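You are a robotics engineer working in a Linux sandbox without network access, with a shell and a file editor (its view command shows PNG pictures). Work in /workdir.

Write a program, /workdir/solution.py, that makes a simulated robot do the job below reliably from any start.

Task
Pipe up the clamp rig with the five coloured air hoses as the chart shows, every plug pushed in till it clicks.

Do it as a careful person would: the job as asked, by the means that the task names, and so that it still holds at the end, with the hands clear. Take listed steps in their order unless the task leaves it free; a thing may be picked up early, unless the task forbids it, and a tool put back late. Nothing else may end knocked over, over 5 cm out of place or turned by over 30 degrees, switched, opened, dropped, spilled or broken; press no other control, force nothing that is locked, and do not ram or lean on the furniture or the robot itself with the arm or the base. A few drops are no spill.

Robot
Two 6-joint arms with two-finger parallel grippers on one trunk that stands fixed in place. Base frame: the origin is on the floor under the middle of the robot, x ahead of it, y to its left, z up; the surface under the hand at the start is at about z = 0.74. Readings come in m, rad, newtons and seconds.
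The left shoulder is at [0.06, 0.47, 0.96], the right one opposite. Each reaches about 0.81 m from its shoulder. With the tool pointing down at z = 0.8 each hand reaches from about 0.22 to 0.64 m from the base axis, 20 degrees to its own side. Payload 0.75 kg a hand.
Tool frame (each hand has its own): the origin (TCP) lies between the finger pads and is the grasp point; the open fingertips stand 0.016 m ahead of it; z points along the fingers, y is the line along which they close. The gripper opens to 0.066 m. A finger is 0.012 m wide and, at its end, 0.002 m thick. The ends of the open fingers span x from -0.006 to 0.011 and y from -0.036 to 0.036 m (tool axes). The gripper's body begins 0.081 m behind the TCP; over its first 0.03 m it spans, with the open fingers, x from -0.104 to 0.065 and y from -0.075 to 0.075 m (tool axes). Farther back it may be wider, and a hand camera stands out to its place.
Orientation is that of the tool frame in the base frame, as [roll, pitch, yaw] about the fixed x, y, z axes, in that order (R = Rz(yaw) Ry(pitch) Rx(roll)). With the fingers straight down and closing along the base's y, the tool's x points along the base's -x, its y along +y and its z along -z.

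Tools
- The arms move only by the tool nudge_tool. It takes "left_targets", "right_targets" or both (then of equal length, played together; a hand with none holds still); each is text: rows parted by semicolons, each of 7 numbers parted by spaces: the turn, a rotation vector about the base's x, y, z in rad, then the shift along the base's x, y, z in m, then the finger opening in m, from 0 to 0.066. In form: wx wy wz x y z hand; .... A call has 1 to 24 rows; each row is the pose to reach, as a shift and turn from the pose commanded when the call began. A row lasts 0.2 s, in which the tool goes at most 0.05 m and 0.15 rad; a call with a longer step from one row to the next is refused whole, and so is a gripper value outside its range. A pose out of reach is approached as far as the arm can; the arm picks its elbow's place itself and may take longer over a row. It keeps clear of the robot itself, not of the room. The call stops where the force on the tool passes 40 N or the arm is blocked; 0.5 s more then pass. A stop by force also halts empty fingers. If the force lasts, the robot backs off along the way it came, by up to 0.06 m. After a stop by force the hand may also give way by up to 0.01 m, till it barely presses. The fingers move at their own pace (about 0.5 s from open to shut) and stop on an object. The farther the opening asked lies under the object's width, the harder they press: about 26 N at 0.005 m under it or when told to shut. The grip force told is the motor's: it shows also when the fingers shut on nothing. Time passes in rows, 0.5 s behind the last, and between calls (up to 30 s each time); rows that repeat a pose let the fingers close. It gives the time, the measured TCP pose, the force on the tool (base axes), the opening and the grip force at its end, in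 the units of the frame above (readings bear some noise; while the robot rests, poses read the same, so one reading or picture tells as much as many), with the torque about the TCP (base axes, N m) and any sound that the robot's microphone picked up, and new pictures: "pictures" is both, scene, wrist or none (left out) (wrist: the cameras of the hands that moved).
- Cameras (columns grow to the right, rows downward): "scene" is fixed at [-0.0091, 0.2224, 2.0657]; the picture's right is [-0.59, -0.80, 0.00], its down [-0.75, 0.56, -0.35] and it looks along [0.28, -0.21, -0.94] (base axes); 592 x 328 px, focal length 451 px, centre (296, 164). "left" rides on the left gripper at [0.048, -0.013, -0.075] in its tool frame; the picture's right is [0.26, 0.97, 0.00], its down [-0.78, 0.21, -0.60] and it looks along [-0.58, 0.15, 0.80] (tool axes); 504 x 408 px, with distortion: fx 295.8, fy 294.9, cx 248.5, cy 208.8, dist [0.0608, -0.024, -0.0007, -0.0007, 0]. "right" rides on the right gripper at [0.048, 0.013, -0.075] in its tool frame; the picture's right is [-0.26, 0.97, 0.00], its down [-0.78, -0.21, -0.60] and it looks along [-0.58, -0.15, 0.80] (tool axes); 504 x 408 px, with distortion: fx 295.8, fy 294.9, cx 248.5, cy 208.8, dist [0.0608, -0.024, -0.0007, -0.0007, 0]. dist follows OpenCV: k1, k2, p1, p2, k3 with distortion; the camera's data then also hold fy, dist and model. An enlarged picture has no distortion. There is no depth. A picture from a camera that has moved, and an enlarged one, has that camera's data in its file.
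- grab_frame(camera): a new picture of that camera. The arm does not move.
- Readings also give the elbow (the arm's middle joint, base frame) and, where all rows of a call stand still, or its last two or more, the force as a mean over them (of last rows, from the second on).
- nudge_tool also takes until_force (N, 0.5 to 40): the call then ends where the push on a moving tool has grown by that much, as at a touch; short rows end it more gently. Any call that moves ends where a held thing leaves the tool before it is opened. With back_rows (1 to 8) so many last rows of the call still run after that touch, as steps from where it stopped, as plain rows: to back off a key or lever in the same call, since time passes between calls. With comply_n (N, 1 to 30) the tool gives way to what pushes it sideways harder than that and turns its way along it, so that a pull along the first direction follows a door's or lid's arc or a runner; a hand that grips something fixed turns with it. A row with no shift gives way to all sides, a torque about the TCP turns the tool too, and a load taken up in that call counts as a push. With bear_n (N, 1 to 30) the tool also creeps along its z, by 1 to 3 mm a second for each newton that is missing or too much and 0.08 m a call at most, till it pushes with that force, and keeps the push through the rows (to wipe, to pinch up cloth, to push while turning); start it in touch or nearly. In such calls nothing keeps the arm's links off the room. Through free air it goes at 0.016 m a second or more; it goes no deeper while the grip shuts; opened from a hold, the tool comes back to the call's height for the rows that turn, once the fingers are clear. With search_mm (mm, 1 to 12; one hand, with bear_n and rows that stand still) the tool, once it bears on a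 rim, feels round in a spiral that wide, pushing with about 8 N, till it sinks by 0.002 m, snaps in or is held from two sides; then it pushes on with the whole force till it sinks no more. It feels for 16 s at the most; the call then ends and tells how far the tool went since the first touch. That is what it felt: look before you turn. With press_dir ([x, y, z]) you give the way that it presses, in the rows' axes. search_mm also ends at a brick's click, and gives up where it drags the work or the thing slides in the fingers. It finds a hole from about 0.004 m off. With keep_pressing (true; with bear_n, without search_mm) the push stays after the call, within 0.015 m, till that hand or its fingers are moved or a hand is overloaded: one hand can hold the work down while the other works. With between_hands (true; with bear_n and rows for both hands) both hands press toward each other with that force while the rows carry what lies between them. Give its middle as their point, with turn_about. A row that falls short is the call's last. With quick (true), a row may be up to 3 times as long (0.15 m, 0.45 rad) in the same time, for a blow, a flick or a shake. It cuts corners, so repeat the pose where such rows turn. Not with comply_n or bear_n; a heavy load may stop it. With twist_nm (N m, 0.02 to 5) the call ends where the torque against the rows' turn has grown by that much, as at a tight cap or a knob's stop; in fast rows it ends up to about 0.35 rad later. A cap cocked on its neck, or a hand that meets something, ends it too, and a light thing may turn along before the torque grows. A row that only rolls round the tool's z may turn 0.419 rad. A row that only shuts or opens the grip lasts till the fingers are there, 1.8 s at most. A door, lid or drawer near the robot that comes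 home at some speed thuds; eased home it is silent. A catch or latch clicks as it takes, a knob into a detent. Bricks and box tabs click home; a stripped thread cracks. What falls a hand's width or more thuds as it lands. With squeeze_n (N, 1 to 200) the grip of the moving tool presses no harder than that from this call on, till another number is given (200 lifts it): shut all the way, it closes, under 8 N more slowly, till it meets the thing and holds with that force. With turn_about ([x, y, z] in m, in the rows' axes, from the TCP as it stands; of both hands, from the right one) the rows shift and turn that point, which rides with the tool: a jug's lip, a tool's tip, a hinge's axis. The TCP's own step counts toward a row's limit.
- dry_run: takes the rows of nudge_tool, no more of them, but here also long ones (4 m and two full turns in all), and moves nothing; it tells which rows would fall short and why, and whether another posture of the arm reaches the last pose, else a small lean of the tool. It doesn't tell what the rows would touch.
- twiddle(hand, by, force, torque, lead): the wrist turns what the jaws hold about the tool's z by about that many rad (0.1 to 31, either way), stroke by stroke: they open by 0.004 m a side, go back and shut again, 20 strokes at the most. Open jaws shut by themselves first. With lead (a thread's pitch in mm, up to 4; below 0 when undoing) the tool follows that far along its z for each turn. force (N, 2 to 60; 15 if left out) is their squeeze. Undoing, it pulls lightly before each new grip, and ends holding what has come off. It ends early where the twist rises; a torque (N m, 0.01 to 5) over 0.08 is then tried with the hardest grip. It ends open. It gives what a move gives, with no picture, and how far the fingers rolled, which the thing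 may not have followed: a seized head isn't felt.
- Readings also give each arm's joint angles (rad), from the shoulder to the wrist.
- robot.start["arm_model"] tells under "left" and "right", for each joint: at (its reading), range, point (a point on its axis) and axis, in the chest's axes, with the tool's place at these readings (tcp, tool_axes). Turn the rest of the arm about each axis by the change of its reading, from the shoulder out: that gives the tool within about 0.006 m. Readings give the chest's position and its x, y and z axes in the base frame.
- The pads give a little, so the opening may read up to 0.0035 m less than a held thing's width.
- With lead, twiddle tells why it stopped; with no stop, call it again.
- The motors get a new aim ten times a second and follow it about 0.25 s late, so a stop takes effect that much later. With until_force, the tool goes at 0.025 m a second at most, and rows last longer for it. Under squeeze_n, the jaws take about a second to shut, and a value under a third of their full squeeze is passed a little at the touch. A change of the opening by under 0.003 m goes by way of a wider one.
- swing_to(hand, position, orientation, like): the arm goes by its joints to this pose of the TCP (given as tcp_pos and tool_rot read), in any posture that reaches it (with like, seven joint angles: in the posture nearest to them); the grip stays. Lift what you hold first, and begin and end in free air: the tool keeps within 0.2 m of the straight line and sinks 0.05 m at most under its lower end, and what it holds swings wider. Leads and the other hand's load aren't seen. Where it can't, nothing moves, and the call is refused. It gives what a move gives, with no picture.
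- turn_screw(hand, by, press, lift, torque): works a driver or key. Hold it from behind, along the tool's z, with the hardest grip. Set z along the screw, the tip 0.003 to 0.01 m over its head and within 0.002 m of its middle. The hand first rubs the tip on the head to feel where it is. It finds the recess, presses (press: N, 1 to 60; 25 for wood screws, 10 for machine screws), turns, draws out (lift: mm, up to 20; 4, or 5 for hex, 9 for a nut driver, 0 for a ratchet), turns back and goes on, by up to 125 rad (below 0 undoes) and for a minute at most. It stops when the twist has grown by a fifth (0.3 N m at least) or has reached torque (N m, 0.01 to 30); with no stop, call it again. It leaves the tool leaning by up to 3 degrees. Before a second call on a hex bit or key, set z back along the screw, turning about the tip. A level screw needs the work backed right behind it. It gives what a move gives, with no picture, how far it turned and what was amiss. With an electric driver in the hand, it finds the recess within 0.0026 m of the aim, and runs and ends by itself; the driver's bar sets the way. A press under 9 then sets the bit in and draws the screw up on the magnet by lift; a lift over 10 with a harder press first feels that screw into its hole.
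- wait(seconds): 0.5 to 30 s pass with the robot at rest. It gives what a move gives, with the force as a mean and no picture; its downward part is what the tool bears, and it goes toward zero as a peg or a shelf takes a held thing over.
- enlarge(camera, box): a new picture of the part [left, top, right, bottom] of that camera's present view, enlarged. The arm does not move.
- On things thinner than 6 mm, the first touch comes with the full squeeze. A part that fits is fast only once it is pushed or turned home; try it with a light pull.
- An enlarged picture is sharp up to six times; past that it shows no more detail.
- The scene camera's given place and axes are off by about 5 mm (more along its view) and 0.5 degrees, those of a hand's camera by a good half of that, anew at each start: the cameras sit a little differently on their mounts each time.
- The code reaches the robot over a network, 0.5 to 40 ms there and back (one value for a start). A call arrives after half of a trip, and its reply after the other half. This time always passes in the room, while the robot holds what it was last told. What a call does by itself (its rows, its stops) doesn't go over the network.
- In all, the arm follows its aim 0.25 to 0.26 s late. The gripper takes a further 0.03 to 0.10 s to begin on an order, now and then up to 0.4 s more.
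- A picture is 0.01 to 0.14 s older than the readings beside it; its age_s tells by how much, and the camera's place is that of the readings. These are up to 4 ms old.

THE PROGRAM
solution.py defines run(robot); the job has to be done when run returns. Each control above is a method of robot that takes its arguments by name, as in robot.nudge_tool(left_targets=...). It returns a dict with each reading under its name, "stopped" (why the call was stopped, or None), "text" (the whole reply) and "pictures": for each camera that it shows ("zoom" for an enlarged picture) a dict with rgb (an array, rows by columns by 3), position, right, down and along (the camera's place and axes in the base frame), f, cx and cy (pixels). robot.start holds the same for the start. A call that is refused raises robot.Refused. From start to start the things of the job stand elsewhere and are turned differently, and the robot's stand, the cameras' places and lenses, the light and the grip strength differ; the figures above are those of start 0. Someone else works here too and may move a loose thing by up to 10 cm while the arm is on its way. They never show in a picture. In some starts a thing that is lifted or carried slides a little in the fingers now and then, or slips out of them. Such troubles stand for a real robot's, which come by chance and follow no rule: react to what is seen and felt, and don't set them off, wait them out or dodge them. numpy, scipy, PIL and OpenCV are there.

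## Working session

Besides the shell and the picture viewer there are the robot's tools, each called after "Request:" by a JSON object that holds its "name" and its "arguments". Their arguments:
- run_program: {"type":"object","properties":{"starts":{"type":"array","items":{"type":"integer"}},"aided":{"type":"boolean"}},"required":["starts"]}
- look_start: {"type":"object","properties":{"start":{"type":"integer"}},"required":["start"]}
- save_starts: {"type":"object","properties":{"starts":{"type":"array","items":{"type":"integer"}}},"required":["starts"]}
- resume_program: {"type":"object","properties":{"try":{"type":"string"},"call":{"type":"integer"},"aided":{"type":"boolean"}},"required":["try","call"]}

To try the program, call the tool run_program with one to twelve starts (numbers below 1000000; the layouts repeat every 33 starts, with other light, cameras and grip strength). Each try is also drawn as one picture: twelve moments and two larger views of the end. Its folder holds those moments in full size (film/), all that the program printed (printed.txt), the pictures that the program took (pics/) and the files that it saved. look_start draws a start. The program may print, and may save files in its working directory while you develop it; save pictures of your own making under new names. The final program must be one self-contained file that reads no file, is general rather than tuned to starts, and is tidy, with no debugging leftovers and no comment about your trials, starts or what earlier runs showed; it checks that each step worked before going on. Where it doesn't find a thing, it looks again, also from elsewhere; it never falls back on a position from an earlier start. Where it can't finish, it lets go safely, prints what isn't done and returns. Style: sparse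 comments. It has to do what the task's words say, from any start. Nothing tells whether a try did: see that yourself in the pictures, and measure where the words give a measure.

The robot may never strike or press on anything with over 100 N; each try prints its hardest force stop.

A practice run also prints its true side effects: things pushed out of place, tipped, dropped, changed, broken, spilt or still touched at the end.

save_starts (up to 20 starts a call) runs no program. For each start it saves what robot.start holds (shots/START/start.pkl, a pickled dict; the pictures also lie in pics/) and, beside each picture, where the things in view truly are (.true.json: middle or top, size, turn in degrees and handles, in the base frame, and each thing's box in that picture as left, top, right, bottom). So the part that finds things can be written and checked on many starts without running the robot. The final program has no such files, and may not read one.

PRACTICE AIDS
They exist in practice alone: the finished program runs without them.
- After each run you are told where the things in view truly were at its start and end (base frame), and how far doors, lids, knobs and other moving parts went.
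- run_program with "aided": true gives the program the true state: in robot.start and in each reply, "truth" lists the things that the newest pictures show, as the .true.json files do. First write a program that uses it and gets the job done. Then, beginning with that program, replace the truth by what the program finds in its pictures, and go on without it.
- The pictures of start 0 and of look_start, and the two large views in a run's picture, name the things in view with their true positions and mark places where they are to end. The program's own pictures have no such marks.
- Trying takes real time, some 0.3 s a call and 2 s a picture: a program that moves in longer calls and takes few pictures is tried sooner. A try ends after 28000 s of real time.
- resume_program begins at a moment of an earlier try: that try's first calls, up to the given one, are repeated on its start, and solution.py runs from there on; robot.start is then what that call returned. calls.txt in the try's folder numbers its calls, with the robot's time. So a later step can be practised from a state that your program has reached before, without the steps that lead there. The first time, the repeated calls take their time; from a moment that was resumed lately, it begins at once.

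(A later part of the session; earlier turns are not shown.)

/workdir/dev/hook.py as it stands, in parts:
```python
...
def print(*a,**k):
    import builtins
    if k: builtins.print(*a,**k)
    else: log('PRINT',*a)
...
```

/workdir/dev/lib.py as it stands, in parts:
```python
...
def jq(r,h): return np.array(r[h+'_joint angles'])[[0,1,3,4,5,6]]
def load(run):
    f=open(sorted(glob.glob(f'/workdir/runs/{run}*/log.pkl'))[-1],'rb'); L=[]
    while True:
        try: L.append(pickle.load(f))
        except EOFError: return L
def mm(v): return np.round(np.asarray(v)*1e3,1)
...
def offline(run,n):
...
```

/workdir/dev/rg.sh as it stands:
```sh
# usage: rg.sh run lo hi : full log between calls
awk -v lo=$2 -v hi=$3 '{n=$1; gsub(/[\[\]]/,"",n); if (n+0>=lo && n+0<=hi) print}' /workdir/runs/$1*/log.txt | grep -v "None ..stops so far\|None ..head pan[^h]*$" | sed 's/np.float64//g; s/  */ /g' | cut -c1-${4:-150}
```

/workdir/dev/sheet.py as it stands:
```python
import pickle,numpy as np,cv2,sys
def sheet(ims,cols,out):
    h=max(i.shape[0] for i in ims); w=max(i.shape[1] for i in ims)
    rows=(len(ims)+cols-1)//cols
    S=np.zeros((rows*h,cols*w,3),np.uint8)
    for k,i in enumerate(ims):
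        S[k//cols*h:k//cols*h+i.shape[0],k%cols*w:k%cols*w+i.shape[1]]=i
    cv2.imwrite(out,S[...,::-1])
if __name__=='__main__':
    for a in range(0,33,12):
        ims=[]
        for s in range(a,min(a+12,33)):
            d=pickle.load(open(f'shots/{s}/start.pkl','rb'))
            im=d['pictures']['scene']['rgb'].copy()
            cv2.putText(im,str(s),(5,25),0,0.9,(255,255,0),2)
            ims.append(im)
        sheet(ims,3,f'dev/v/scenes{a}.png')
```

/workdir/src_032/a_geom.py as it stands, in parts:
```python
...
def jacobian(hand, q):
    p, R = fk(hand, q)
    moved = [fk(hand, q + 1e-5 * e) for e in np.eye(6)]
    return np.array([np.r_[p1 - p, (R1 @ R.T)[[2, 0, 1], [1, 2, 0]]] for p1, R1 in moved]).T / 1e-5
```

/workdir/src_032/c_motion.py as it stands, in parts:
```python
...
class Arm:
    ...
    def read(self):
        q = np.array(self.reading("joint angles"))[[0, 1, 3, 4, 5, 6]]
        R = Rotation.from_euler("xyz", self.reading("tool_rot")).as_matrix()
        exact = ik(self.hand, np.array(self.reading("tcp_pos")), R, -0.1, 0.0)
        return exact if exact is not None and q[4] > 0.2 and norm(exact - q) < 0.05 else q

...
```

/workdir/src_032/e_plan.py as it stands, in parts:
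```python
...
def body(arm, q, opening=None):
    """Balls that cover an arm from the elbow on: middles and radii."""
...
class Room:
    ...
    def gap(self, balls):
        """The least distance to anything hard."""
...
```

```bash
cd /workdir && cat > dev/t77.py <<'E'
exec(open('/workdir/dev/lib.py').read())
L=load(sys.argv[1]); lo,hi=int(sys.argv[2]),int(sys.argv[3]); col=sys.argv[4]
for i,(n,k,r) in enumerate(L):
    if lo<=i<=hi:
        s=f"{i} {n} {k.get('camera','')} t={r.get('t')}"
        if 'left_tcp_pos' in r and n!='grab_frame': s+=f" L{mm(r['left_tcp_pos']).round()} R{mm(r['right_tcp_pos']).round()} FL{r['left_force']} FR{r['right_force']}"
        if r.get('pictures'): s+=' '+str([(t['centre'],t.get('tilt')) for t in r.get('truth',[]) if t['name']==col+' hose plug'])
        if r.get('heard'): s+=' '+r['heard']
        print(s[:200])
E
python3 dev/t77.py 032_start97 458 492 white; cat dev/sv.py
```

```text
458 nudge_tool  t=779.1 L[ 417. -125.  887.] R[ 295. -397. 1062.] FL[-1.5, 3.3, 0.3] FR[6.7, 2.8, 2.6]
459 enlarge left t=None [([0.568, -0.181, 0.8], 1), ([0.415, -0.13, 0.873], 3)]
460 nudge_tool  t=784.5 L[ 377. -124.  780.] R[ 294. -399. 1061.] FL[0.6, -1.2, 2.9] FR[5.8, 0.9, 0.7]
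461 nudge_tool  t=785.3 L[ 377. -124.  780.] R[ 294. -399. 1061.] FL[-2.3, 4.9, 1.1] FR[4.5, 1.4, 1.0]
462 nudge_tool  t=786.9 L[ 377. -125.  780.] R[ 294. -399. 1061.] FL[0.0, -0.1, 0.3] FR[4.7, 1.1, 1.6]
463 nudge_tool  t=788.8 L[328. -80. 822.] R[ 293. -399. 1061.] FL[3.3, -8.4, -5.7] FR[4.2, 1.1, 1.2]
464 nudge_tool  t=794.5 L[ 296.  403. 1066.] R[ 293. -399. 1061.] FL[5.7, -2.6, 1.8] FR[3.5, 0.5, -0.2]
465 nudge_tool  t=798.1 L[ 294.  403. 1066.] R[ 419. -173.  930.] FL[6.0, -1.8, 1.7] FR[-11.6, -8.3, -2.8]
466 grab_frame right t=None [([0.568, -0.181, 0.8], 1), ([0.411, -0.146, 0.763], 27)]
467 nudge_tool  t=799.5 L[ 294.  404. 1065.] R[ 377. -130.  931.] FL[5.3, -2.2, 0.9] FR[8.5, 10.4, -1.2]
468 grab_frame right t=None [([0.568, -0.181, 0.8], 1), ([0.411, -0.146, 0.763], 27)]
469 nudge_tool  t=809.1 L[ 293.  404. 1066.] R[ 563. -237.  866.] FL[3.9, -2.5, -0.7] FR[3.2, 1.6, 3.3]
470 enlarge right t=None [([0.568, -0.181, 0.8], 1), ([0.603, -0.192, 0.777], 26)]
471 nudge_tool  t=811.0 L[ 293.  404. 1066.] R[ 479. -189.  916.] FL[4.0, -1.8, 0.8] FR[8.9, 8.6, -0.4]
472 enlarge right t=None [([0.568, -0.181, 0.8], 1), ([0.603, -0.192, 0.777], 26)]
473 nudge_tool  t=818.7 L[ 293.  404. 1066.] R[ 296. -397. 1061.] FL[4.2, -2.2, 0.6] FR[6.6, 2.2, 3.3]
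474 nudge_tool  t=821.4 L[ 292.  404. 1066.] R[ 392. -207.  925.] FL[3.6, -1.2, 0.5] FR[-8.4, -5.1, -1.7]
475 grab_frame right t=None [([0.568, -0.181, 0.8], 1), ([0.603, -0.192, 0.777], 26)]
476 nudge_tool  t=823.4 L[ 292.  404. 1066.] R[ 375. -135.  916.] FL[2.2, -0.6, 0.4] FR[-8.5, -10.6, -1.5]
477 grab_frame right t=None [([0.568, -0.181, 0.8], 1), ([0.603, -0.192, 0.777], 26)]
478 nudge_tool  t=832.2 L[ 292.  404. 1066.] R[ 297. -397. 1061.] FL[2.0, -0.2, 0.4] FR[7.2, 3.1, 4.4]
479 nudge_tool  t=835.2 L[ 292.  404. 1066.] R[ 401. -206.  863.] FL[2.0, -0.6, 0.5] FR[-9.7, -5.2, 1.1]
480 grab_frame right t=None [([0.568, -0.181, 0.8], 1), ([0.603, -0.192, 0.777], 26)]
481 nudge_tool  t=837.7 L[ 292.  404. 1066.] R[ 357. -159.  864.] FL[1.0, 0.1, -0.2] FR[2.1, 1.9, 3.0]
482 grab_frame right t=None [([0.568, -0.181, 0.8], 1), ([0.603, -0.192, 0.777], 26)]
483 nudge_tool  t=845.3 L[ 292.  404. 1067.] R[ 297. -396. 1058.] FL[1.3, -0.4, 1.0] FR[8.3, 2.7, 3.6]
484 nudge_tool  t=848.8 L[ 292.  404. 1067.] R[ 517. -229.  881.] FL[1.7, -0.6, -0.6] FR[-10.8, -3.9, 0.0]
485 enlarge right t=None [([0.568, -0.181, 0.8], 1), ([0.603, -0.192, 0.777], 26)]
486 nudge_tool  t=850.7 L[ 292.  404. 1067.] R[ 431. -181.  944.] FL[1.7, -0.2, 0.8] FR[8.1, 7.5, -0.3]
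487 enlarge right t=None [([0.568, -0.181, 0.8], 1), ([0.603, -0.192, 0.777], 26)]
488 nudge_tool  t=858.6 L[ 292.  404. 1067.] R[ 296. -398. 1062.] FL[0.7, -0.5, 0.0] FR[6.4, 1.8, 3.4]
489 nudge_tool  t=861.4 L[ 292.  404. 1067.] R[ 383. -160.  945.] FL[1.7, -0.3, -0.3] FR[-7.9, -5.5, -0.3]
490 enlarge right t=None [([0.568, -0.181, 0.8], 1), ([0.603, -0.192, 0.777], 26)]
491 nudge_tool  t=863.9 L[ 292.  404. 1067.] R[379. -37. 879.] FL[1.6, -0.6, -0.6] FR[-7.7, -13.1, -2.3]
492 grab_frame right t=None [([0.603, -0.192, 0.777], 26)]
# usage: sv.py run cols scale call... : pictures by call number
exec(open('/workdir/dev/lib.py').read())
L=load(sys.argv[1]); ims=[]
for a in sys.argv[4:]:
    lo,_,hi=a.partition('-')
    for k in range(int(lo),min(int(hi or lo)+1,len(L))):
        for c,pic in L[k][2].get('pictures',{}).items():
            im=cv2.resize(pic['rgb'],None,fx=float(sys.argv[3]),fy=float(sys.argv[3]),interpolation=cv2.INTER_AREA).copy()
            cv2.putText(im,f"{k} {L[k][1].get('camera',c)}",(4,16),0,.5,(255,0,255),2); ims.append(im)
sheet(ims,int(sys.argv[2]),'/workdir/dev/v/s.png'); print(len(ims))
```

```bash
cd /workdir && python3 dev/t77.py 032_start97 738 796 white | cut -c1-170; sh dev/rg.sh 032_start97 743 796 260 | grep -v "find white\|reply" | head -40
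```

```text
738 nudge_tool  t=1547.1 L[ 291.  403. 1060.] R[ 606. -231.  817.] FL[0.9, 0.0, 1.0] FR[-16.3, -3.0, 2.7]
739 enlarge right t=None [([0.568, -0.181, 0.8], 0), ([0.604, -0.198, 0.777], 28)]
740 nudge_tool  t=1549.0 L[ 291.  403. 1060.] R[ 605. -216.  807.] FL[0.7, -0.5, -0.2] FR[-12.8, -7.9, 7.0]
741 nudge_tool  t=1549.8 L[ 291.  403. 1060.] R[ 607. -214.  801.] FL[0.9, -0.5, 0.0] FR[-11.9, -6.7, 6.0]
742 nudge_tool  t=1550.5 L[ 291.  403. 1060.] R[ 607. -212.  800.] FL[-0.2, 0.1, 0.0] FR[-13.2, -10.3, 7.1]
743 nudge_tool  t=1551.2 L[ 291.  403. 1060.] R[ 607. -212.  799.] FL[-0.6, -0.2, -0.5] FR[-3.6, -10.2, 7.6]
744 nudge_tool  t=1552.4 L[ 291.  403. 1060.] R[ 606. -214.  799.] FL[-0.4, -0.9, 0.6] FR[-8.7, 3.2, -2.9]
745 swing_to  t=1553.7 L[ 290.  401. 1061.] R[ 606. -214.  800.] FL[-1.7, 0.3, 0.0] FR[6.3, 1.6, -0.6]
746 swing_to  t=1554.4 L[ 291.  401. 1061.] R[ 606. -212.  799.] FL[-0.9, -1.0, -0.4] FR[-7.5, -1.9, 1.6]
747 nudge_tool  t=1555.6 L[ 291.  401. 1061.] R[ 607. -212.  800.] FL[-1.4, 0.5, -0.3] FR[-0.4, -1.9, 1.6]
748 nudge_tool  t=1557.1 L[ 291.  401. 1061.] R[ 607. -212.  800.] FL[-0.4, -0.1, -1.5] FR[-3.0, -2.3, 3.2]
749 nudge_tool  t=1558.2 L[ 291.  401. 1061.] R[ 605. -215.  798.] FL[1.9, 0.2, 3.0] FR[-4.5, 0.9, -1.5]
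750 swing_to  t=1559.5 L[ 291.  400. 1061.] R[ 604. -215.  798.] FL[-1.4, 1.3, -1.2] FR[-10.2, -0.3, 0.5]
751 swing_to  t=1560.2 L[ 291.  400. 1061.] R[ 604. -214.  798.] FL[-1.6, 1.2, -0.5] FR[4.1, -0.8, 0.7]
752 nudge_tool  t=1561.5 L[ 291.  399. 1061.] R[ 605. -214.  799.] FL[-1.3, 1.5, -0.4] FR[-2.3, -1.8, 2.0]
753 nudge_tool  t=1562.4 L[ 291.  399. 1061.] R[ 605. -214.  799.] FL[-2.0, -0.3, -1.4] FR[-1.8, -1.6, 2.1]
754 nudge_tool  t=1563.6 L[ 292.  399. 1061.] R[ 605. -214.  799.] FL[-1.9, 0.8, -2.5] FR[3.2, 2.9, -1.4]
755 swing_to  t=1564.8 L[ 291.  398. 1061.] R[ 604. -215.  799.] FL[-2.1, 1.2, -1.5] FR[-7.3, 0.7, -0.3]
756 swing_to  t=1565.5 L[ 292.  398. 1062.] R[ 604. -214.  799.] FL[-2.0, 0.6, 0.5] FR[3.6, -0.7, 2.2]
757 nudge_tool  t=1566.8 L[ 292.  398. 1062.] R[ 605. -214.  799.] FL[-1.8, 0.3, -0.6] FR[0.2, -1.0, 2.0]
758 nudge_tool  t=1567.7 L[ 292.  398. 1062.] R[ 605. -214.  799.] FL[-1.1, 0.3, 0.1] FR[0.1, -0.9, 2.7]
759 nudge_tool  t=1568.9 L[ 292.  398. 1062.] R[ 605. -215.  799.] FL[0.3, -0.9, 2.5] FR[0.2, 2.0, -1.0]
760 swing_to  t=1570.1 L[ 292.  396. 1062.] R[ 604. -214.  800.] FL[-1.2, 0.9, -0.9] FR[-4.3, -0.1, 0.7]
761 swing_to  t=1570.8 L[ 292.  396. 1062.] R[ 605. -214.  800.] FL[-1.2, 1.3, 0.5] FR[8.2, -1.0, 0.5]
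762 nudge_tool  t=1571.8 L[ 293.  396. 1062.] R[ 615. -211.  808.] FL[2.2, -1.4, 2.2] FR[4.0, 0.5, -0.2]
763 swing_to  t=1572.6 L[ 293.  395. 1062.] R[ 615. -211.  809.] FL[-0.9, 0.4, -0.4] FR[-1.3, 0.7, 0.4]
764 swing_to  t=1573.3 L[ 293.  394. 1062.] R[ 616. -210.  808.] FL[-0.9, 0.8, -0.1] FR[9.8, 0.9, 0.4]
765 grab_frame scene t=None [([0.568, -0.181, 0.8], 0), ([0.604, -0.198, 0.777], 28)]
766 nudge_tool  t=1577.5 L[403.  58. 984.] R[ 615. -210.  808.] FL[-8.8, 13.2, -4.4] FR[-2.2, -1.4, 1.3]
767 grab_frame left t=None [([0.568, -0.181, 0.8], 0), ([0.604, -0.198, 0.777], 28)]
768 nudge_tool  t=1579.6 L[466. 158. 996.] R[ 615. -210.  808.] FL[11.5, -6.9, 2.3] FR[-1.8, -2.6, 1.9]
769 grab_frame left t=None [([0.568, -0.181, 0.8], 0), ([0.604, -0.198, 0.777], 28)]
770 nudge_tool  t=1582.8 L[ 295.  405. 1063.] R[ 615. -210.  808.] FL[6.7, -2.7, 2.5] FR[-1.4, -2.1, 2.0]
771 nudge_tool  t=1583.9 L[ 294.  406. 1063.] R[ 621. -210.  812.] FL[-2.6, 0.1, -1.6] FR[3.6, 2.3, -1.7]
772 swing_to  t=1584.6 L[ 294.  405. 1063.] R[ 620. -210.  812.] FL[-4.0, 1.0, -5.0] FR[-5.6, -1.3, 0.1]
773 swing_to  t=1585.4 L[ 294.  405. 1064.] R[ 620. -210.  812.] FL[-5.1, 0.9, -4.1] FR[-12.6, -3.9, 3.0]
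774 nudge_tool  t=1586.5 L[ 294.  405. 1064.] R[ 618. -212.  811.] FL[-1.2, 0.0, -0.7] FR[-6.6, 0.6, -1.5]
775 swing_to  t=1587.2 L[ 294.  404. 1064.] R[ 618. -212.  811.] FL[-3.4, 0.5, -4.0] FR[-7.0, -0.6, -0.9]
776 swing_to  t=1588.0 L[ 294.  404. 1065.] R[ 618. -212.  811.] FL[0.5, -1.1, 0.5] FR[-10.9, -3.3, 2.1]
777 grab_frame scene t=None [([0.568, -0.181, 0.8], 0), ([0.604, -0.198, 0.777], 28)]
778 grab_frame scene t=None [([0.568, -0.181, 0.8], 0), ([0.604, -0.198, 0.777], 28)]
779 grab_frame scene t=None [([0.568, -0.181, 0.8], 0), ([0.604, -0.198, 0.777], 28)]
780 grab_frame scene t=None [([0.568, -0.181, 0.8], 0), ([0.604, -0.198, 0.777], 28)]
781 nudge_tool  t=1590.9 L[395. 451. 949.] R[ 618. -212.  811.] FL[-8.6, 0.2, -1.5] FR[-9.5, -2.9, 0.8]
782 grab_frame left t=None [([0.568, -0.181, 0.8], 0), ([0.604, -0.198, 0.777], 28)]
783 nudge_tool  t=1593.5 L[386. 181. 950.] R[ 618. -212.  811.] FL[-9.6, 8.1, -1.8] FR[-7.2, -2.3, 1.7]
784 grab_frame left t=None [([0.568, -0.181, 0.8], 0), ([0.604, -0.198, 0.777], 28)]
785 nudge_tool  t=1597.4 L[ 294.  401. 1062.] R[ 618. -212.  811.] FL[6.5, -2.1, 3.3] FR[-4.8, -2.0, 1.4]
786 nudge_tool  t=1598.4 L[ 294.  402. 1062.] R[ 621. -213.  812.] FL[-2.2, 1.0, -0.7] FR[-1.9, 4.0, -4.3]
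787 swing_to  t=1599.2 L[ 294.  401. 1062.] R[ 620. -212.  812.] FL[-1.3, -0.6, -1.1] FR[-8.2, -0.3, -0.1]
788 swing_to  t=1599.9 L[ 294.  401. 1062.] R[ 620. -212.  812.] FL[-1.9, -0.1, -0.5] FR[1.8, -0.8, 1.8]
789 nudge_tool  t=1600.9 L[ 294.  401. 1062.] R[ 620. -214.  814.] FL[1.4, -0.6, 2.2] FR[-14.0, -2.9, 2.1]
790 swing_to  t=1601.7 L[ 294.  401. 1062.] R[ 620. -214.  816.] FL[-0.1, -0.5, 1.2] FR[-7.9, -1.2, 2.0]
791 swing_to  t=1602.4 L[ 294.  400. 1062.] R[ 620. -213.  816.] FL[0.5, -0.8, 0.3] FR[-3.2, -1.6, 2.2]
792 nudge_tool  t=1607.0 L[ 295.  400. 1062.] R[ 297. -398. 1057.] FL[0.7, 0.0, 1.5] FR[8.0, 1.8, 3.4]
793 nudge_tool  t=1609.9 L[397. 418. 949.] R[ 296. -398. 1056.] FL[-8.3, 1.7, -1.3] FR[7.4, 1.3, 2.8]
794 grab_frame left t=None [([0.568, -0.181, 0.8], 0), ([0.604, -0.198, 0.777], 28)]
795 nudge_tool  t=1612.3 L[342. 194. 954.] R[ 295. -398. 1056.] FL[0.6, -1.1, -4.7] FR[7.1, 1.4, 1.3]
796 grab_frame left t=None [([0.568, -0.181, 0.8], 0), ([0.604, -0.198, 0.777], 28)]
[743] close_in [ 4.1 -3. -4.8] [ 1. 1. -0. 1. -1. -0.]
[746] PRINT white hose: a move was stopped: stopped in row 3 (right hand): the force on the tool passed its limit at 40 N (the readings are from after the stop); the commanded pose is now the measured one
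[746] == ('recover', 'a move was stopped: stopped in row 3 (right hand): the force on the tool passed its limit at 40 N (the readings are from after the stop); the commanded pose is now the measured one') t 1554.4 cpu 540
[751] PRINT white hose: a move was stopped: stopped in row 4 (right hand): the force on the tool passed its limit at 40 N (the readings are from after the stop); the commanded pose is now the measured one
[751] == ('recover', 'a move was stopped: stopped in row 4 (right hand): the force on the tool passed its limit at 40 N (the readings are from after the stop); the commanded pose is now the measured one') t 1560.2 cpu 540
[756] PRINT white hose: a move was stopped: stopped in row 4 (right hand): the force on the tool passed its limit at 40 N (the readings are from after the stop); the commanded pose is now the measured one
[756] == ('recover', 'a move was stopped: stopped in row 4 (right hand): the force on the tool passed its limit at 40 N (the readings are from after the stop); the commanded pose is now the measured one') t 1565.5 cpu 540
[761] PRINT white hose: a move was stopped: stopped in row 4 (right hand): the force on the tool passed its limit at 40 N (the readings are from after the stop); the commanded pose is now the measured one
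[765] FAILED white 1573.3 [[0.568, -0.181, 0.8], [0.604, -0.198, 0.777]]
[777] DONE red 1588.0 [[0.568, 0.011, 0.8], [0.567, 0.095, 0.81]]
[778] DONE blue 1588.0 [[0.568, -0.037, 0.8], [0.46, -0.017, 0.8]]
[779] DONE yellow 1588.0 [[0.568, -0.085, 0.8], [0.46, 0.037, 0.8]]
[780] DONE green 1588.0 [[0.568, -0.133, 0.8], [0.46, -0.107, 0.801]]
[780] == ('fetch', ['white', ['D']]) t 1588.0 cpu 541
[788] PRINT white hose: a move was stopped: stopped in row 3 (right hand): the force on the tool passed its limit at 47 N (the readings are from after the stop); the commanded pose is now the measured one
[788] == ('recover', 'a move was stopped: stopped in row 3 (right hand): the force on the tool passed its limit at 47 N (the readings are from after the stop); the commanded pose is now the measured one') t 1599.9 cpu 541
[791] PRINT white hose: a move was stopped: stopped in row 3 (right hand): the force on the tool passed its limit at 63 N (the readings are from after the stop); the commanded pose is now the measured one
[791] == ('recover', 'a move was stopped: stopped in row 3 (right hand): the force on the tool passed its limit at 63 N (the readings are from after the stop); the commanded pose is now the measured one') t 1602.4 cpu 541
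[792] == ('fetch', ['white', ['D']]) t 1607.0 cpu 541
```

```bash
cd /workdir && python3 dev/sv.py 032_start97 3 0.8 468 470 737 739 765 766
```

```text
5
```

View /workdir/dev/v/s.png

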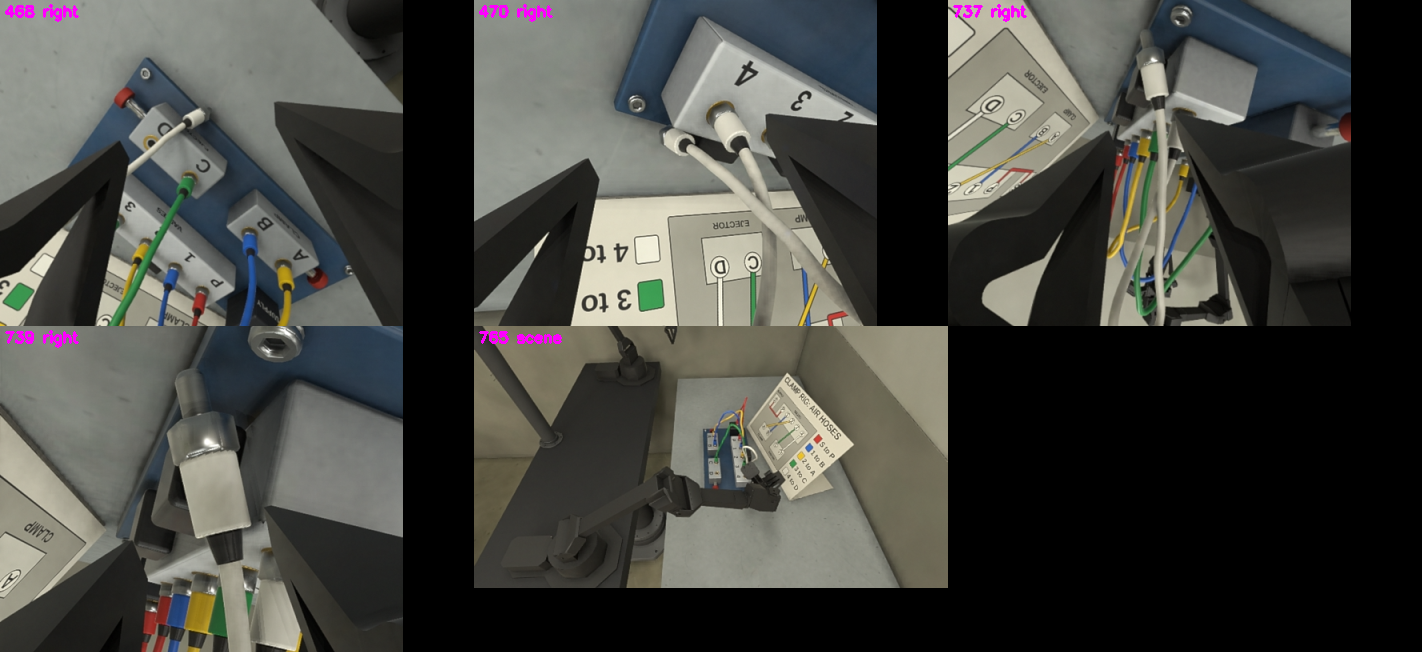

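```bash
cd /workdir && cat > dev/t78.py <<'E'
exec(open('/workdir/dev/lib.py').read())
L=load('032_start97')
job=offline('032_start97',746); arm=job.arms['right']
for i in (736,738,740,743,744,749,762,771,786,789,792):
    n,k,r=L[i]; q=jq(r,'right'); J=jacobian('right',q)
    b=body(arm,q,0.028)
    print(i,q,np.linalg.svd(J)[1][-2:],'gap',mm(job.room.gap(b)),mm(job.room.chart.gap(b[0]).min()),r['right_force'],r['right_ft_torque'],r['right_width'])
for i in (744,749,762,789): print(L[i][1]['right_targets'][:400])
E
python3 dev/t78.py
```

```text
736 [ 0.096  0.963  1.     0.96   1.285 -2.478] [0.3571 0.0932] gap 58.7 113.4 [-16.7, -1.8, 2.6] [-0.04, 0.13, 0.14] 0.0282
738 [ 0.143  1.026  0.977  0.991  1.246 -2.454] [0.3535 0.0904] gap 21.3 92.6 [-16.3, -3.0, 2.7] [-0.03, 0.07, 0.17] 0.0282
740 [ 0.169  1.047  0.972  1.009  1.21  -2.463] [0.3487 0.0895] gap 5.1 85.9 [-12.8, -7.9, 7.0] [-0.02, 0.22, 0.35] 0.0285
743 [ 0.176  1.07   0.96   1.018  1.19  -2.473] [0.3464 0.088 ] gap 1.6 79.8 [-3.6, -10.2, 7.6] [-0.14, 0.03, 0.05] 0.0278
744 [ 0.175  1.059  0.977  1.018  1.182 -2.471] [0.3444 0.0897] gap 2.2 81.5 [-8.7, 3.2, -2.9] [0.06, -0.21, -0.21] 0.027
749 [ 0.173  1.054  0.998  1.03   1.175 -2.499] [0.3421 0.0919] gap 2.7 83.0 [-4.5, 0.9, -1.5] [0.08, -0.06, 0.01] 0.0241
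762 [ 0.176  1.03   1.025  1.082  1.114 -2.531] [0.3297 0.0939] gap 7.0 82.6 [4.0, 0.5, -0.2] [-0.01, 0.05, 0.11] 0.0514
771 [ 0.182  1.019  1.026  1.072  1.08  -2.498] [0.3244 0.0935] gap 10.3 79.4 [3.6, 2.3, -1.7] [-0.23, -0.46, -0.34] 0.0656
786 [ 0.187  0.991  1.065  1.049  1.037 -2.381] [0.3159 0.0968] gap 11.0 79.3 [-1.9, 4.0, -4.3] [0.05, -0.43, -0.16] 0.0643
789 [ 0.19   0.97   1.087  1.03   1.016 -2.316] [0.3117 0.0987] gap 13.3 80.9 [-14.0, -2.9, 2.1] [0.07, -0.05, -0.11] 0.0611
792 [ 0.276 -0.384  1.967  0.026  1.534  0.262] [0.1872 0.167 ] gap 246.2 495.6 [8.0, 1.8, 3.4] [0.07, -0.17, 0.0] 0.0659
-0.00276 -0.01917 -0.02418 0.00902 -0.02023 0.02059 0.02800;-0.00539 -0.01390 -0.02044 0.00769 -0.02527 0.02511 0.02800;-0.00801 -0.00863 -0.01669 0.00635 -0.03031 0.02963 0.02800
-0.00254 -0.01560 0.01011 0.00026 -0.01010 0.01376 0.02500;-0.00285 -0.01593 0.01024 0.00053 -0.01917 0.02064 0.02500;-0.00314 -0.01625 0.01038 0.00079 -0.02823 0.02753 0.02500;-0.00341 -0.01658 0.01054 0.00106 -0.03727 0.03442 0.02500;-0.00367 -0.01690 0.01072 0.00134 -0.04630 0.04132 0.02500;-0.00394 -0.01466 0.00899 0.00162 -0.05533 0.04823 0.02500;-0.00424 -0.00929 0.00493 0.00190 -0.06434 0.0
-0.04016 0.08312 -0.03571 -0.01073 -0.00145 0.02572 0.06600;-0.07883 0.16788 -0.07954 -0.02117 -0.00461 0.04477 0.06600;-0.12023 0.24982 -0.12892 -0.03250 -0.00856 0.06317 0.06600;-0.16372 0.32867 -0.18408 -0.04464 -0.01328 0.08087 0.06600;-0.20861 0.40417 -0.24523 -0.05754 -0.01877 0.09785 0.06600;-0.25416 0.47609 -0.31252 -0.07112 -0.02500 0.11405 0.06600;-0.29964 0.54424 -0.38605 -0.08533 -0.03
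-0.02614 0.08088 -0.03085 -0.01301 -0.00116 0.02638 0.06600;-0.05193 0.16457 -0.07272 -0.02529 -0.00435 0.04578 0.06600;-0.08136 0.24599 -0.12007 -0.03848 -0.00846 0.06437 0.06600;-0.11379 0.32474 -0.17322 -0.05250 -0.01347 0.08213 0.06600;-0.14854 0.40043 -0.23243 -0.06726 -0.01937 0.09902 0.06600;-0.18487 0.47269 -0.29792 -0.08270 -0.02614 0.11501 0.06600;-0.22204 0.54119 -0.36983 -0.09872 -0.03
```

```bash
cd /workdir && sh dev/rg.sh 032_start62 600 704 170 | grep -v "tip \[.*F \[\|head pan\|tip run\|find white" | head -70
```

```text
[600] reply nudge_tool None ['heard: snap']
[601] push -> True 4 [ -1.3 -1.8 -12.5] [-3.2, -3.3, 13.9] 6
[605] == ('insert', ['white', ['D']]) t 1099.7 cpu 291
[605] share [('left', 'D', (173.4))]
[608] held left tip [27.3 0.2 28.5] slant 53.4 y 0.6 s=0.76 w=13.4 | [411. -61.2 835.2] tilt 4 az -176 s=0.76 err [ 1. -0.2 0.2] ttilt 8
[608] viewpoints 8 [0. 0. 0.]
[610] socket [-1.1 -0.7 0.4]
[616] enter -> False D [-0.7 0.3 -0.4] [3.6, 0.5, 14.0] 6
[619] held left tip [27.2 0.2 28.6] slant 53.2 y 0.5 s=0.76 w=13.4 | [410.4 -63.7 838.1] tilt 1 az -42 s=0.76 err [ 1.4 -0.7 0.1] ttilt 4
[619] viewpoints 8 [0. 0. 0.]
[621] socket [-0.1 0.3 0.2]
[630] enter -> False D [-1. 0. -0.6] [3.8, -0.2, 14.8] 9
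[633] held left tip [27.3 0.2 28.5] slant 53.4 y 0.5 s=0.77 w=13.4 | [410.1 -61. 840.2] tilt 0 az -7 s=0.77 err [ 1.1 -1. 1.2] ttilt 5
[633] viewpoints 8 [0. 0. 0.]
[635] socket [-0.2 -0.1 -0.1]
[641] enter -> False D [-0.8 -0.7 -0.2] [6.0, -5.8, 13.6] 6
[644] held left tip [27.2 0.2 28.6] slant 53.3 y 0.5 s=0.77 w=13.4 | [410.2 -63.6 839.8] tilt 1 az -61 s=0.77 err [ 1.2 -0.6 -0.2] ttilt 4
[644] viewpoints 8 [0. 0. 0.]
[646] socket [ 0.3 -0. -0.1]
[654] enter -> False D [-0.2 -0.4 -0.2] [2.5, 1.1, 14.2] 8
[657] held left tip [27.3 0.1 28.5] slant 53.3 y 0.4 s=0.77 w=13.4 | [410.1 -62.3 839.6] tilt 1 az -62 s=0.77 err [ 1.1 -0.3 0.6] ttilt 5
[657] viewpoints 8 [0. 0. 0.]
[659] socket [-0.1 -0.1 0.3]
[667] enter -> False D [-0.9 0.3 -0.8] [5.4, -5.1, 13.7] 8
[668] PRINT white hose: the white plug didn't go into port D
[668] == ('recover', "the white plug didn't go into port D") t 1173.6 cpu 299
[668] == ('insert', ['white', ['D']]) t 1173.6 cpu 299
[668] share [('left', 'D', (173.4))]
[671] held left tip [28.7 -0.3 26.7] slant 56.5 y -0.1 s=0.76 w=13.4 | [409.9 -64.4 843.6] tilt 3 az -149 s=0.76 err [-0.1 -0.4 0.6] ttilt 4
[673] held left tip [28.7 -0.3 26.8] slant 56.6 y -0.1 s=0.75 w=13.4 | [409.4 -62.5 836.9] tilt 0 az 175 s=0.75 err [-0.6 -0.5 -0.1] ttilt 2
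[673] viewpoints 8 [0. 0. 0.]
[675] socket [-1.1 -0.6 0.5]
[683] enter -> True D [ 0.8 0.1 -5.9] [3.0, 2.1, 8.1] 8
[687] reply nudge_tool None ['heard: snap']
[688] push -> True D [ -2.5 0. -12.3] [0.0, 2.4, 14.5] 5
[693] DONE white 1203.4 [[0.518, -0.081, 0.8], [0.41, -0.061, 0.8]]
[703] PRINT All five hoses have clicked in at both ends.
[704] END 1221.3
```

```bash
cd /workdir && sh dev/rg.sh 032_start90 385 580 150 | grep -v "tip \[.*F \[\|head pan\|tip run\|find white 1\|refind\|cost None" | head -60
```

```text
[385] socket [-0.1 0. 0.1]
[391] enter -> True C [-0.3 0.4 -5.8] [2.5, 0.2, 4.9] 6
[396] reply nudge_tool None ['heard: snap']
[397] push -> True C [ -2.3 0.6 -13. ] [-2.1, 10.0, 15.5] 6
[402] DONE green 662.1 [[0.36, -0.108, 0.8], [0.468, -0.133, 0.8]]
[402] == ('fetch', ['white', ['4', 'D']]) t 662.1 cpu 161
[406] find white 2 | [231.5 86.9 746.2] tilt 89 az 112 s=0.57 err [-1.5 -1.1 -0.8] ttilt 90 | [270.6 102.4 745.7] tilt 87 az 113 s=0.57 err [-1.4 -1.6
[406] take left side [0.15 0.1 0.98] 80.0
[414] close_in [ 1.6 0.4 -0.6] [ 0. 1. 1. 0. -1. -1.]
[415] took tip [33.2 -0. 12.7] slant 87.0 y -0.0 s=0.00 w=13.4 F 26.3
[417] held left tip [33.7 -0.2 12.3] slant 86.5 y -0.3 s=0.70 w=13.4 | [234.3 84.4 775.6] tilt 88 az 112 s=0.70 err [-0.7 -0.6 -0.4] ttilt 90
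[417] PRINT white hose: the plug in the left hand has to be laid down better
[417] == ('recover', 'the plug in the left hand has to be laid down better') t 697.7 cpu 183
[417] put_down left 13.4
[423] == ('fetch', ['white', ['4', 'D']]) t 712.2 cpu 185
[447] find white 2 | [245.2 228.1 746. ] tilt 91 az 96 s=0.59 err [-0.8 -0.9 -2. ] ttilt 92 | [279.9 229.4 746.6] tilt 92 az 82 s=0.55 err [-1.1 -0.6 
[447] take left side [ 0.16 -0.07 0.98] 56.0
[454] close_in [ 0.1 0.5 -0.3] [-1. 0. 1. -1. -1. 1.]
[455] took tip [28. 0. 28.6] slant 55.6 y 0.0 s=0.00 w=13.4 F 25.6
[457] held left tip [28. -0.1 28.4] slant 55.9 y -0.2 s=0.77 w=13.4 | [276.4 231.5 774.4] tilt 92 az 82 s=0.77 err [-1.6 -1.5 0.4] ttilt 94
[458] == ('hand_over', ['white', ['4', 'D']]) t 796.8 cpu 222
[461] held left tip [29.9 0.5 27. ] slant 62.9 y 1.1 s=0.65 w=13.6 | [ 225.8 152.9 1126.8] tilt 72 az 179 s=0.65 err [-1.2 -1.1 -0.2] ttilt 73
[465] find white 2 | [339.8 162.8 921.9] tilt 20 az -134 s=0.60 err [0.8 1.8 1.9] ttilt 22
[465] find white 2 | [339.8 162.8 921.9] tilt 20 az -134 s=0.60 err [0.8 1.8 1.9] ttilt 22
[465] hanging [339.5 162. 921.9] tilt 21 az -135 s=0.60 err [0.5 1. 1.9] ttilt 22
[465] cost 0.85
[465] take right side [-0.33 -0.88 0.33] 56.0
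[473] close_in [-0.4 -0.4 0.4] [ 0. 1. -1. -0. 1. 0.]
[474] took tip [27.6 0. 23.9] slant 53.5 y 0.0 s=0.00 w=13.1 F 26.1
[476] held right tip [28. 0.2 24.4] slant 53.5 y -0.1 s=0.79 w=13.1 | [283.6 20. 988.9] tilt 21 az -133 s=0.79 err [ 0.6 -1. 1.9] ttilt 22
[476] == ('insert', ['white', ['4', 'D']]) t 843.3 cpu 242
[476] share [('right', '4', (-124.6)), ('left', 'D', (143.2))]
[480] held right tip [28.7 0.4 23.6] slant 55.0 y 0.1 s=0.76 w=13.1 | [ 467.4 -182.2 834.7] tilt 2 az -134 s=0.76 err [-1.6 -1.2 -0.3] ttilt 2
[480] viewpoints 8 [0. 0. 0.]
[482] socket [-0.3 0.1 0.5]
[495] enter -> True 4 [-0.3 -0.7 -5.7] [1.4, -0.1, 5.3] 13
[501] reply nudge_tool None ['heard: snap']
[502] push -> True 4 [ -0.1 -0.9 -13.5] [-1.4, -3.3, 11.9] 7
[507] == ('pass_on', ['white']) t 888.2 cpu 245
[508] held left tip [30.1 -0. 26.3] slant 65.5 y -0.3 s=0.72 w=13.5 | [ 310.4 -121.4 855.4] tilt 4 az 153 s=0.72 err [-0.6 -0.4 -0.6] ttilt 4
[508] put_down left 13.5
[508] standing 7 [ 245.8 -117.1 746.3]
[519] == ('fetch', ['white', ['D']]) t 918.2 cpu 251
[523] find white 2 | [ 290.2 -131.4 753.2] tilt 37 az 165 s=0.45 err [ 0.2 0.6 -2.8] ttilt 45 | [ 346.8 -191.9 774.6] tilt 115 az -106 s=0.19 err [ 56
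[523] take right side [-0.54 0.61 0.59] 80.0
[532] close_in [ 0.4 -0.1 -0.9] [-1. 1. 1. -1. -1. 1.]
[533] took tip [32.6 0. 17.2] slant 79.9 y -0.0 s=0.00 w=13.2 F 26.2
[535] held right tip [33.3 0.4 17.8] slant 79.2 y 0.7 s=0.73 w=13.2 | [ 286.1 -135.7 782.8] tilt 45 az 171 s=0.73 err [-0.9 1.3 0.8] ttilt 46
[535] PRINT white hose: the plug in the right hand has to be laid down better
[535] == ('recover', 'the plug in the right hand has to be laid down better') t 957.3 cpu 274
[535] put_down right 13.2
[535] standing 31 [ 321.1 -277.2 748.2]
[541] == ('fetch', ['white', ['D']]) t 986.0 cpu 283
[565] find white 2 | [ 376.9 -235.5 757.5] tilt 26 az -127 s=0.46 err [-0.1 0.5 -0.5] ttilt 32 | [ 465.8 -181.3 801.6] tilt 8 az 48 s=0.37 err [-2.2 -
[565] take right side [ 0.62 -0.78 0.09] 50.0
[572] close_in [ 0.4 0.5 -0.6] [ 1. -1. 1. 1. -1. -1.]
[573] took tip [28.2 0. 29.1] slant 54.3 y 0.0 s=0.00 w=13.5 F 25.8
[575] held right tip [27.4 0.1 29.6] slant 49.6 y -0.3 s=0.69 w=13.5 | [ 375.1 -237.9 789.1] tilt 31 az -136 s=0.69 err [ 0.1 -0.9 0.1] ttilt 31
[576] == ('insert', ['white', ['D']]) t 1071.2 cpu 322
[576] share [('right', 'D', (-114.2))]
```

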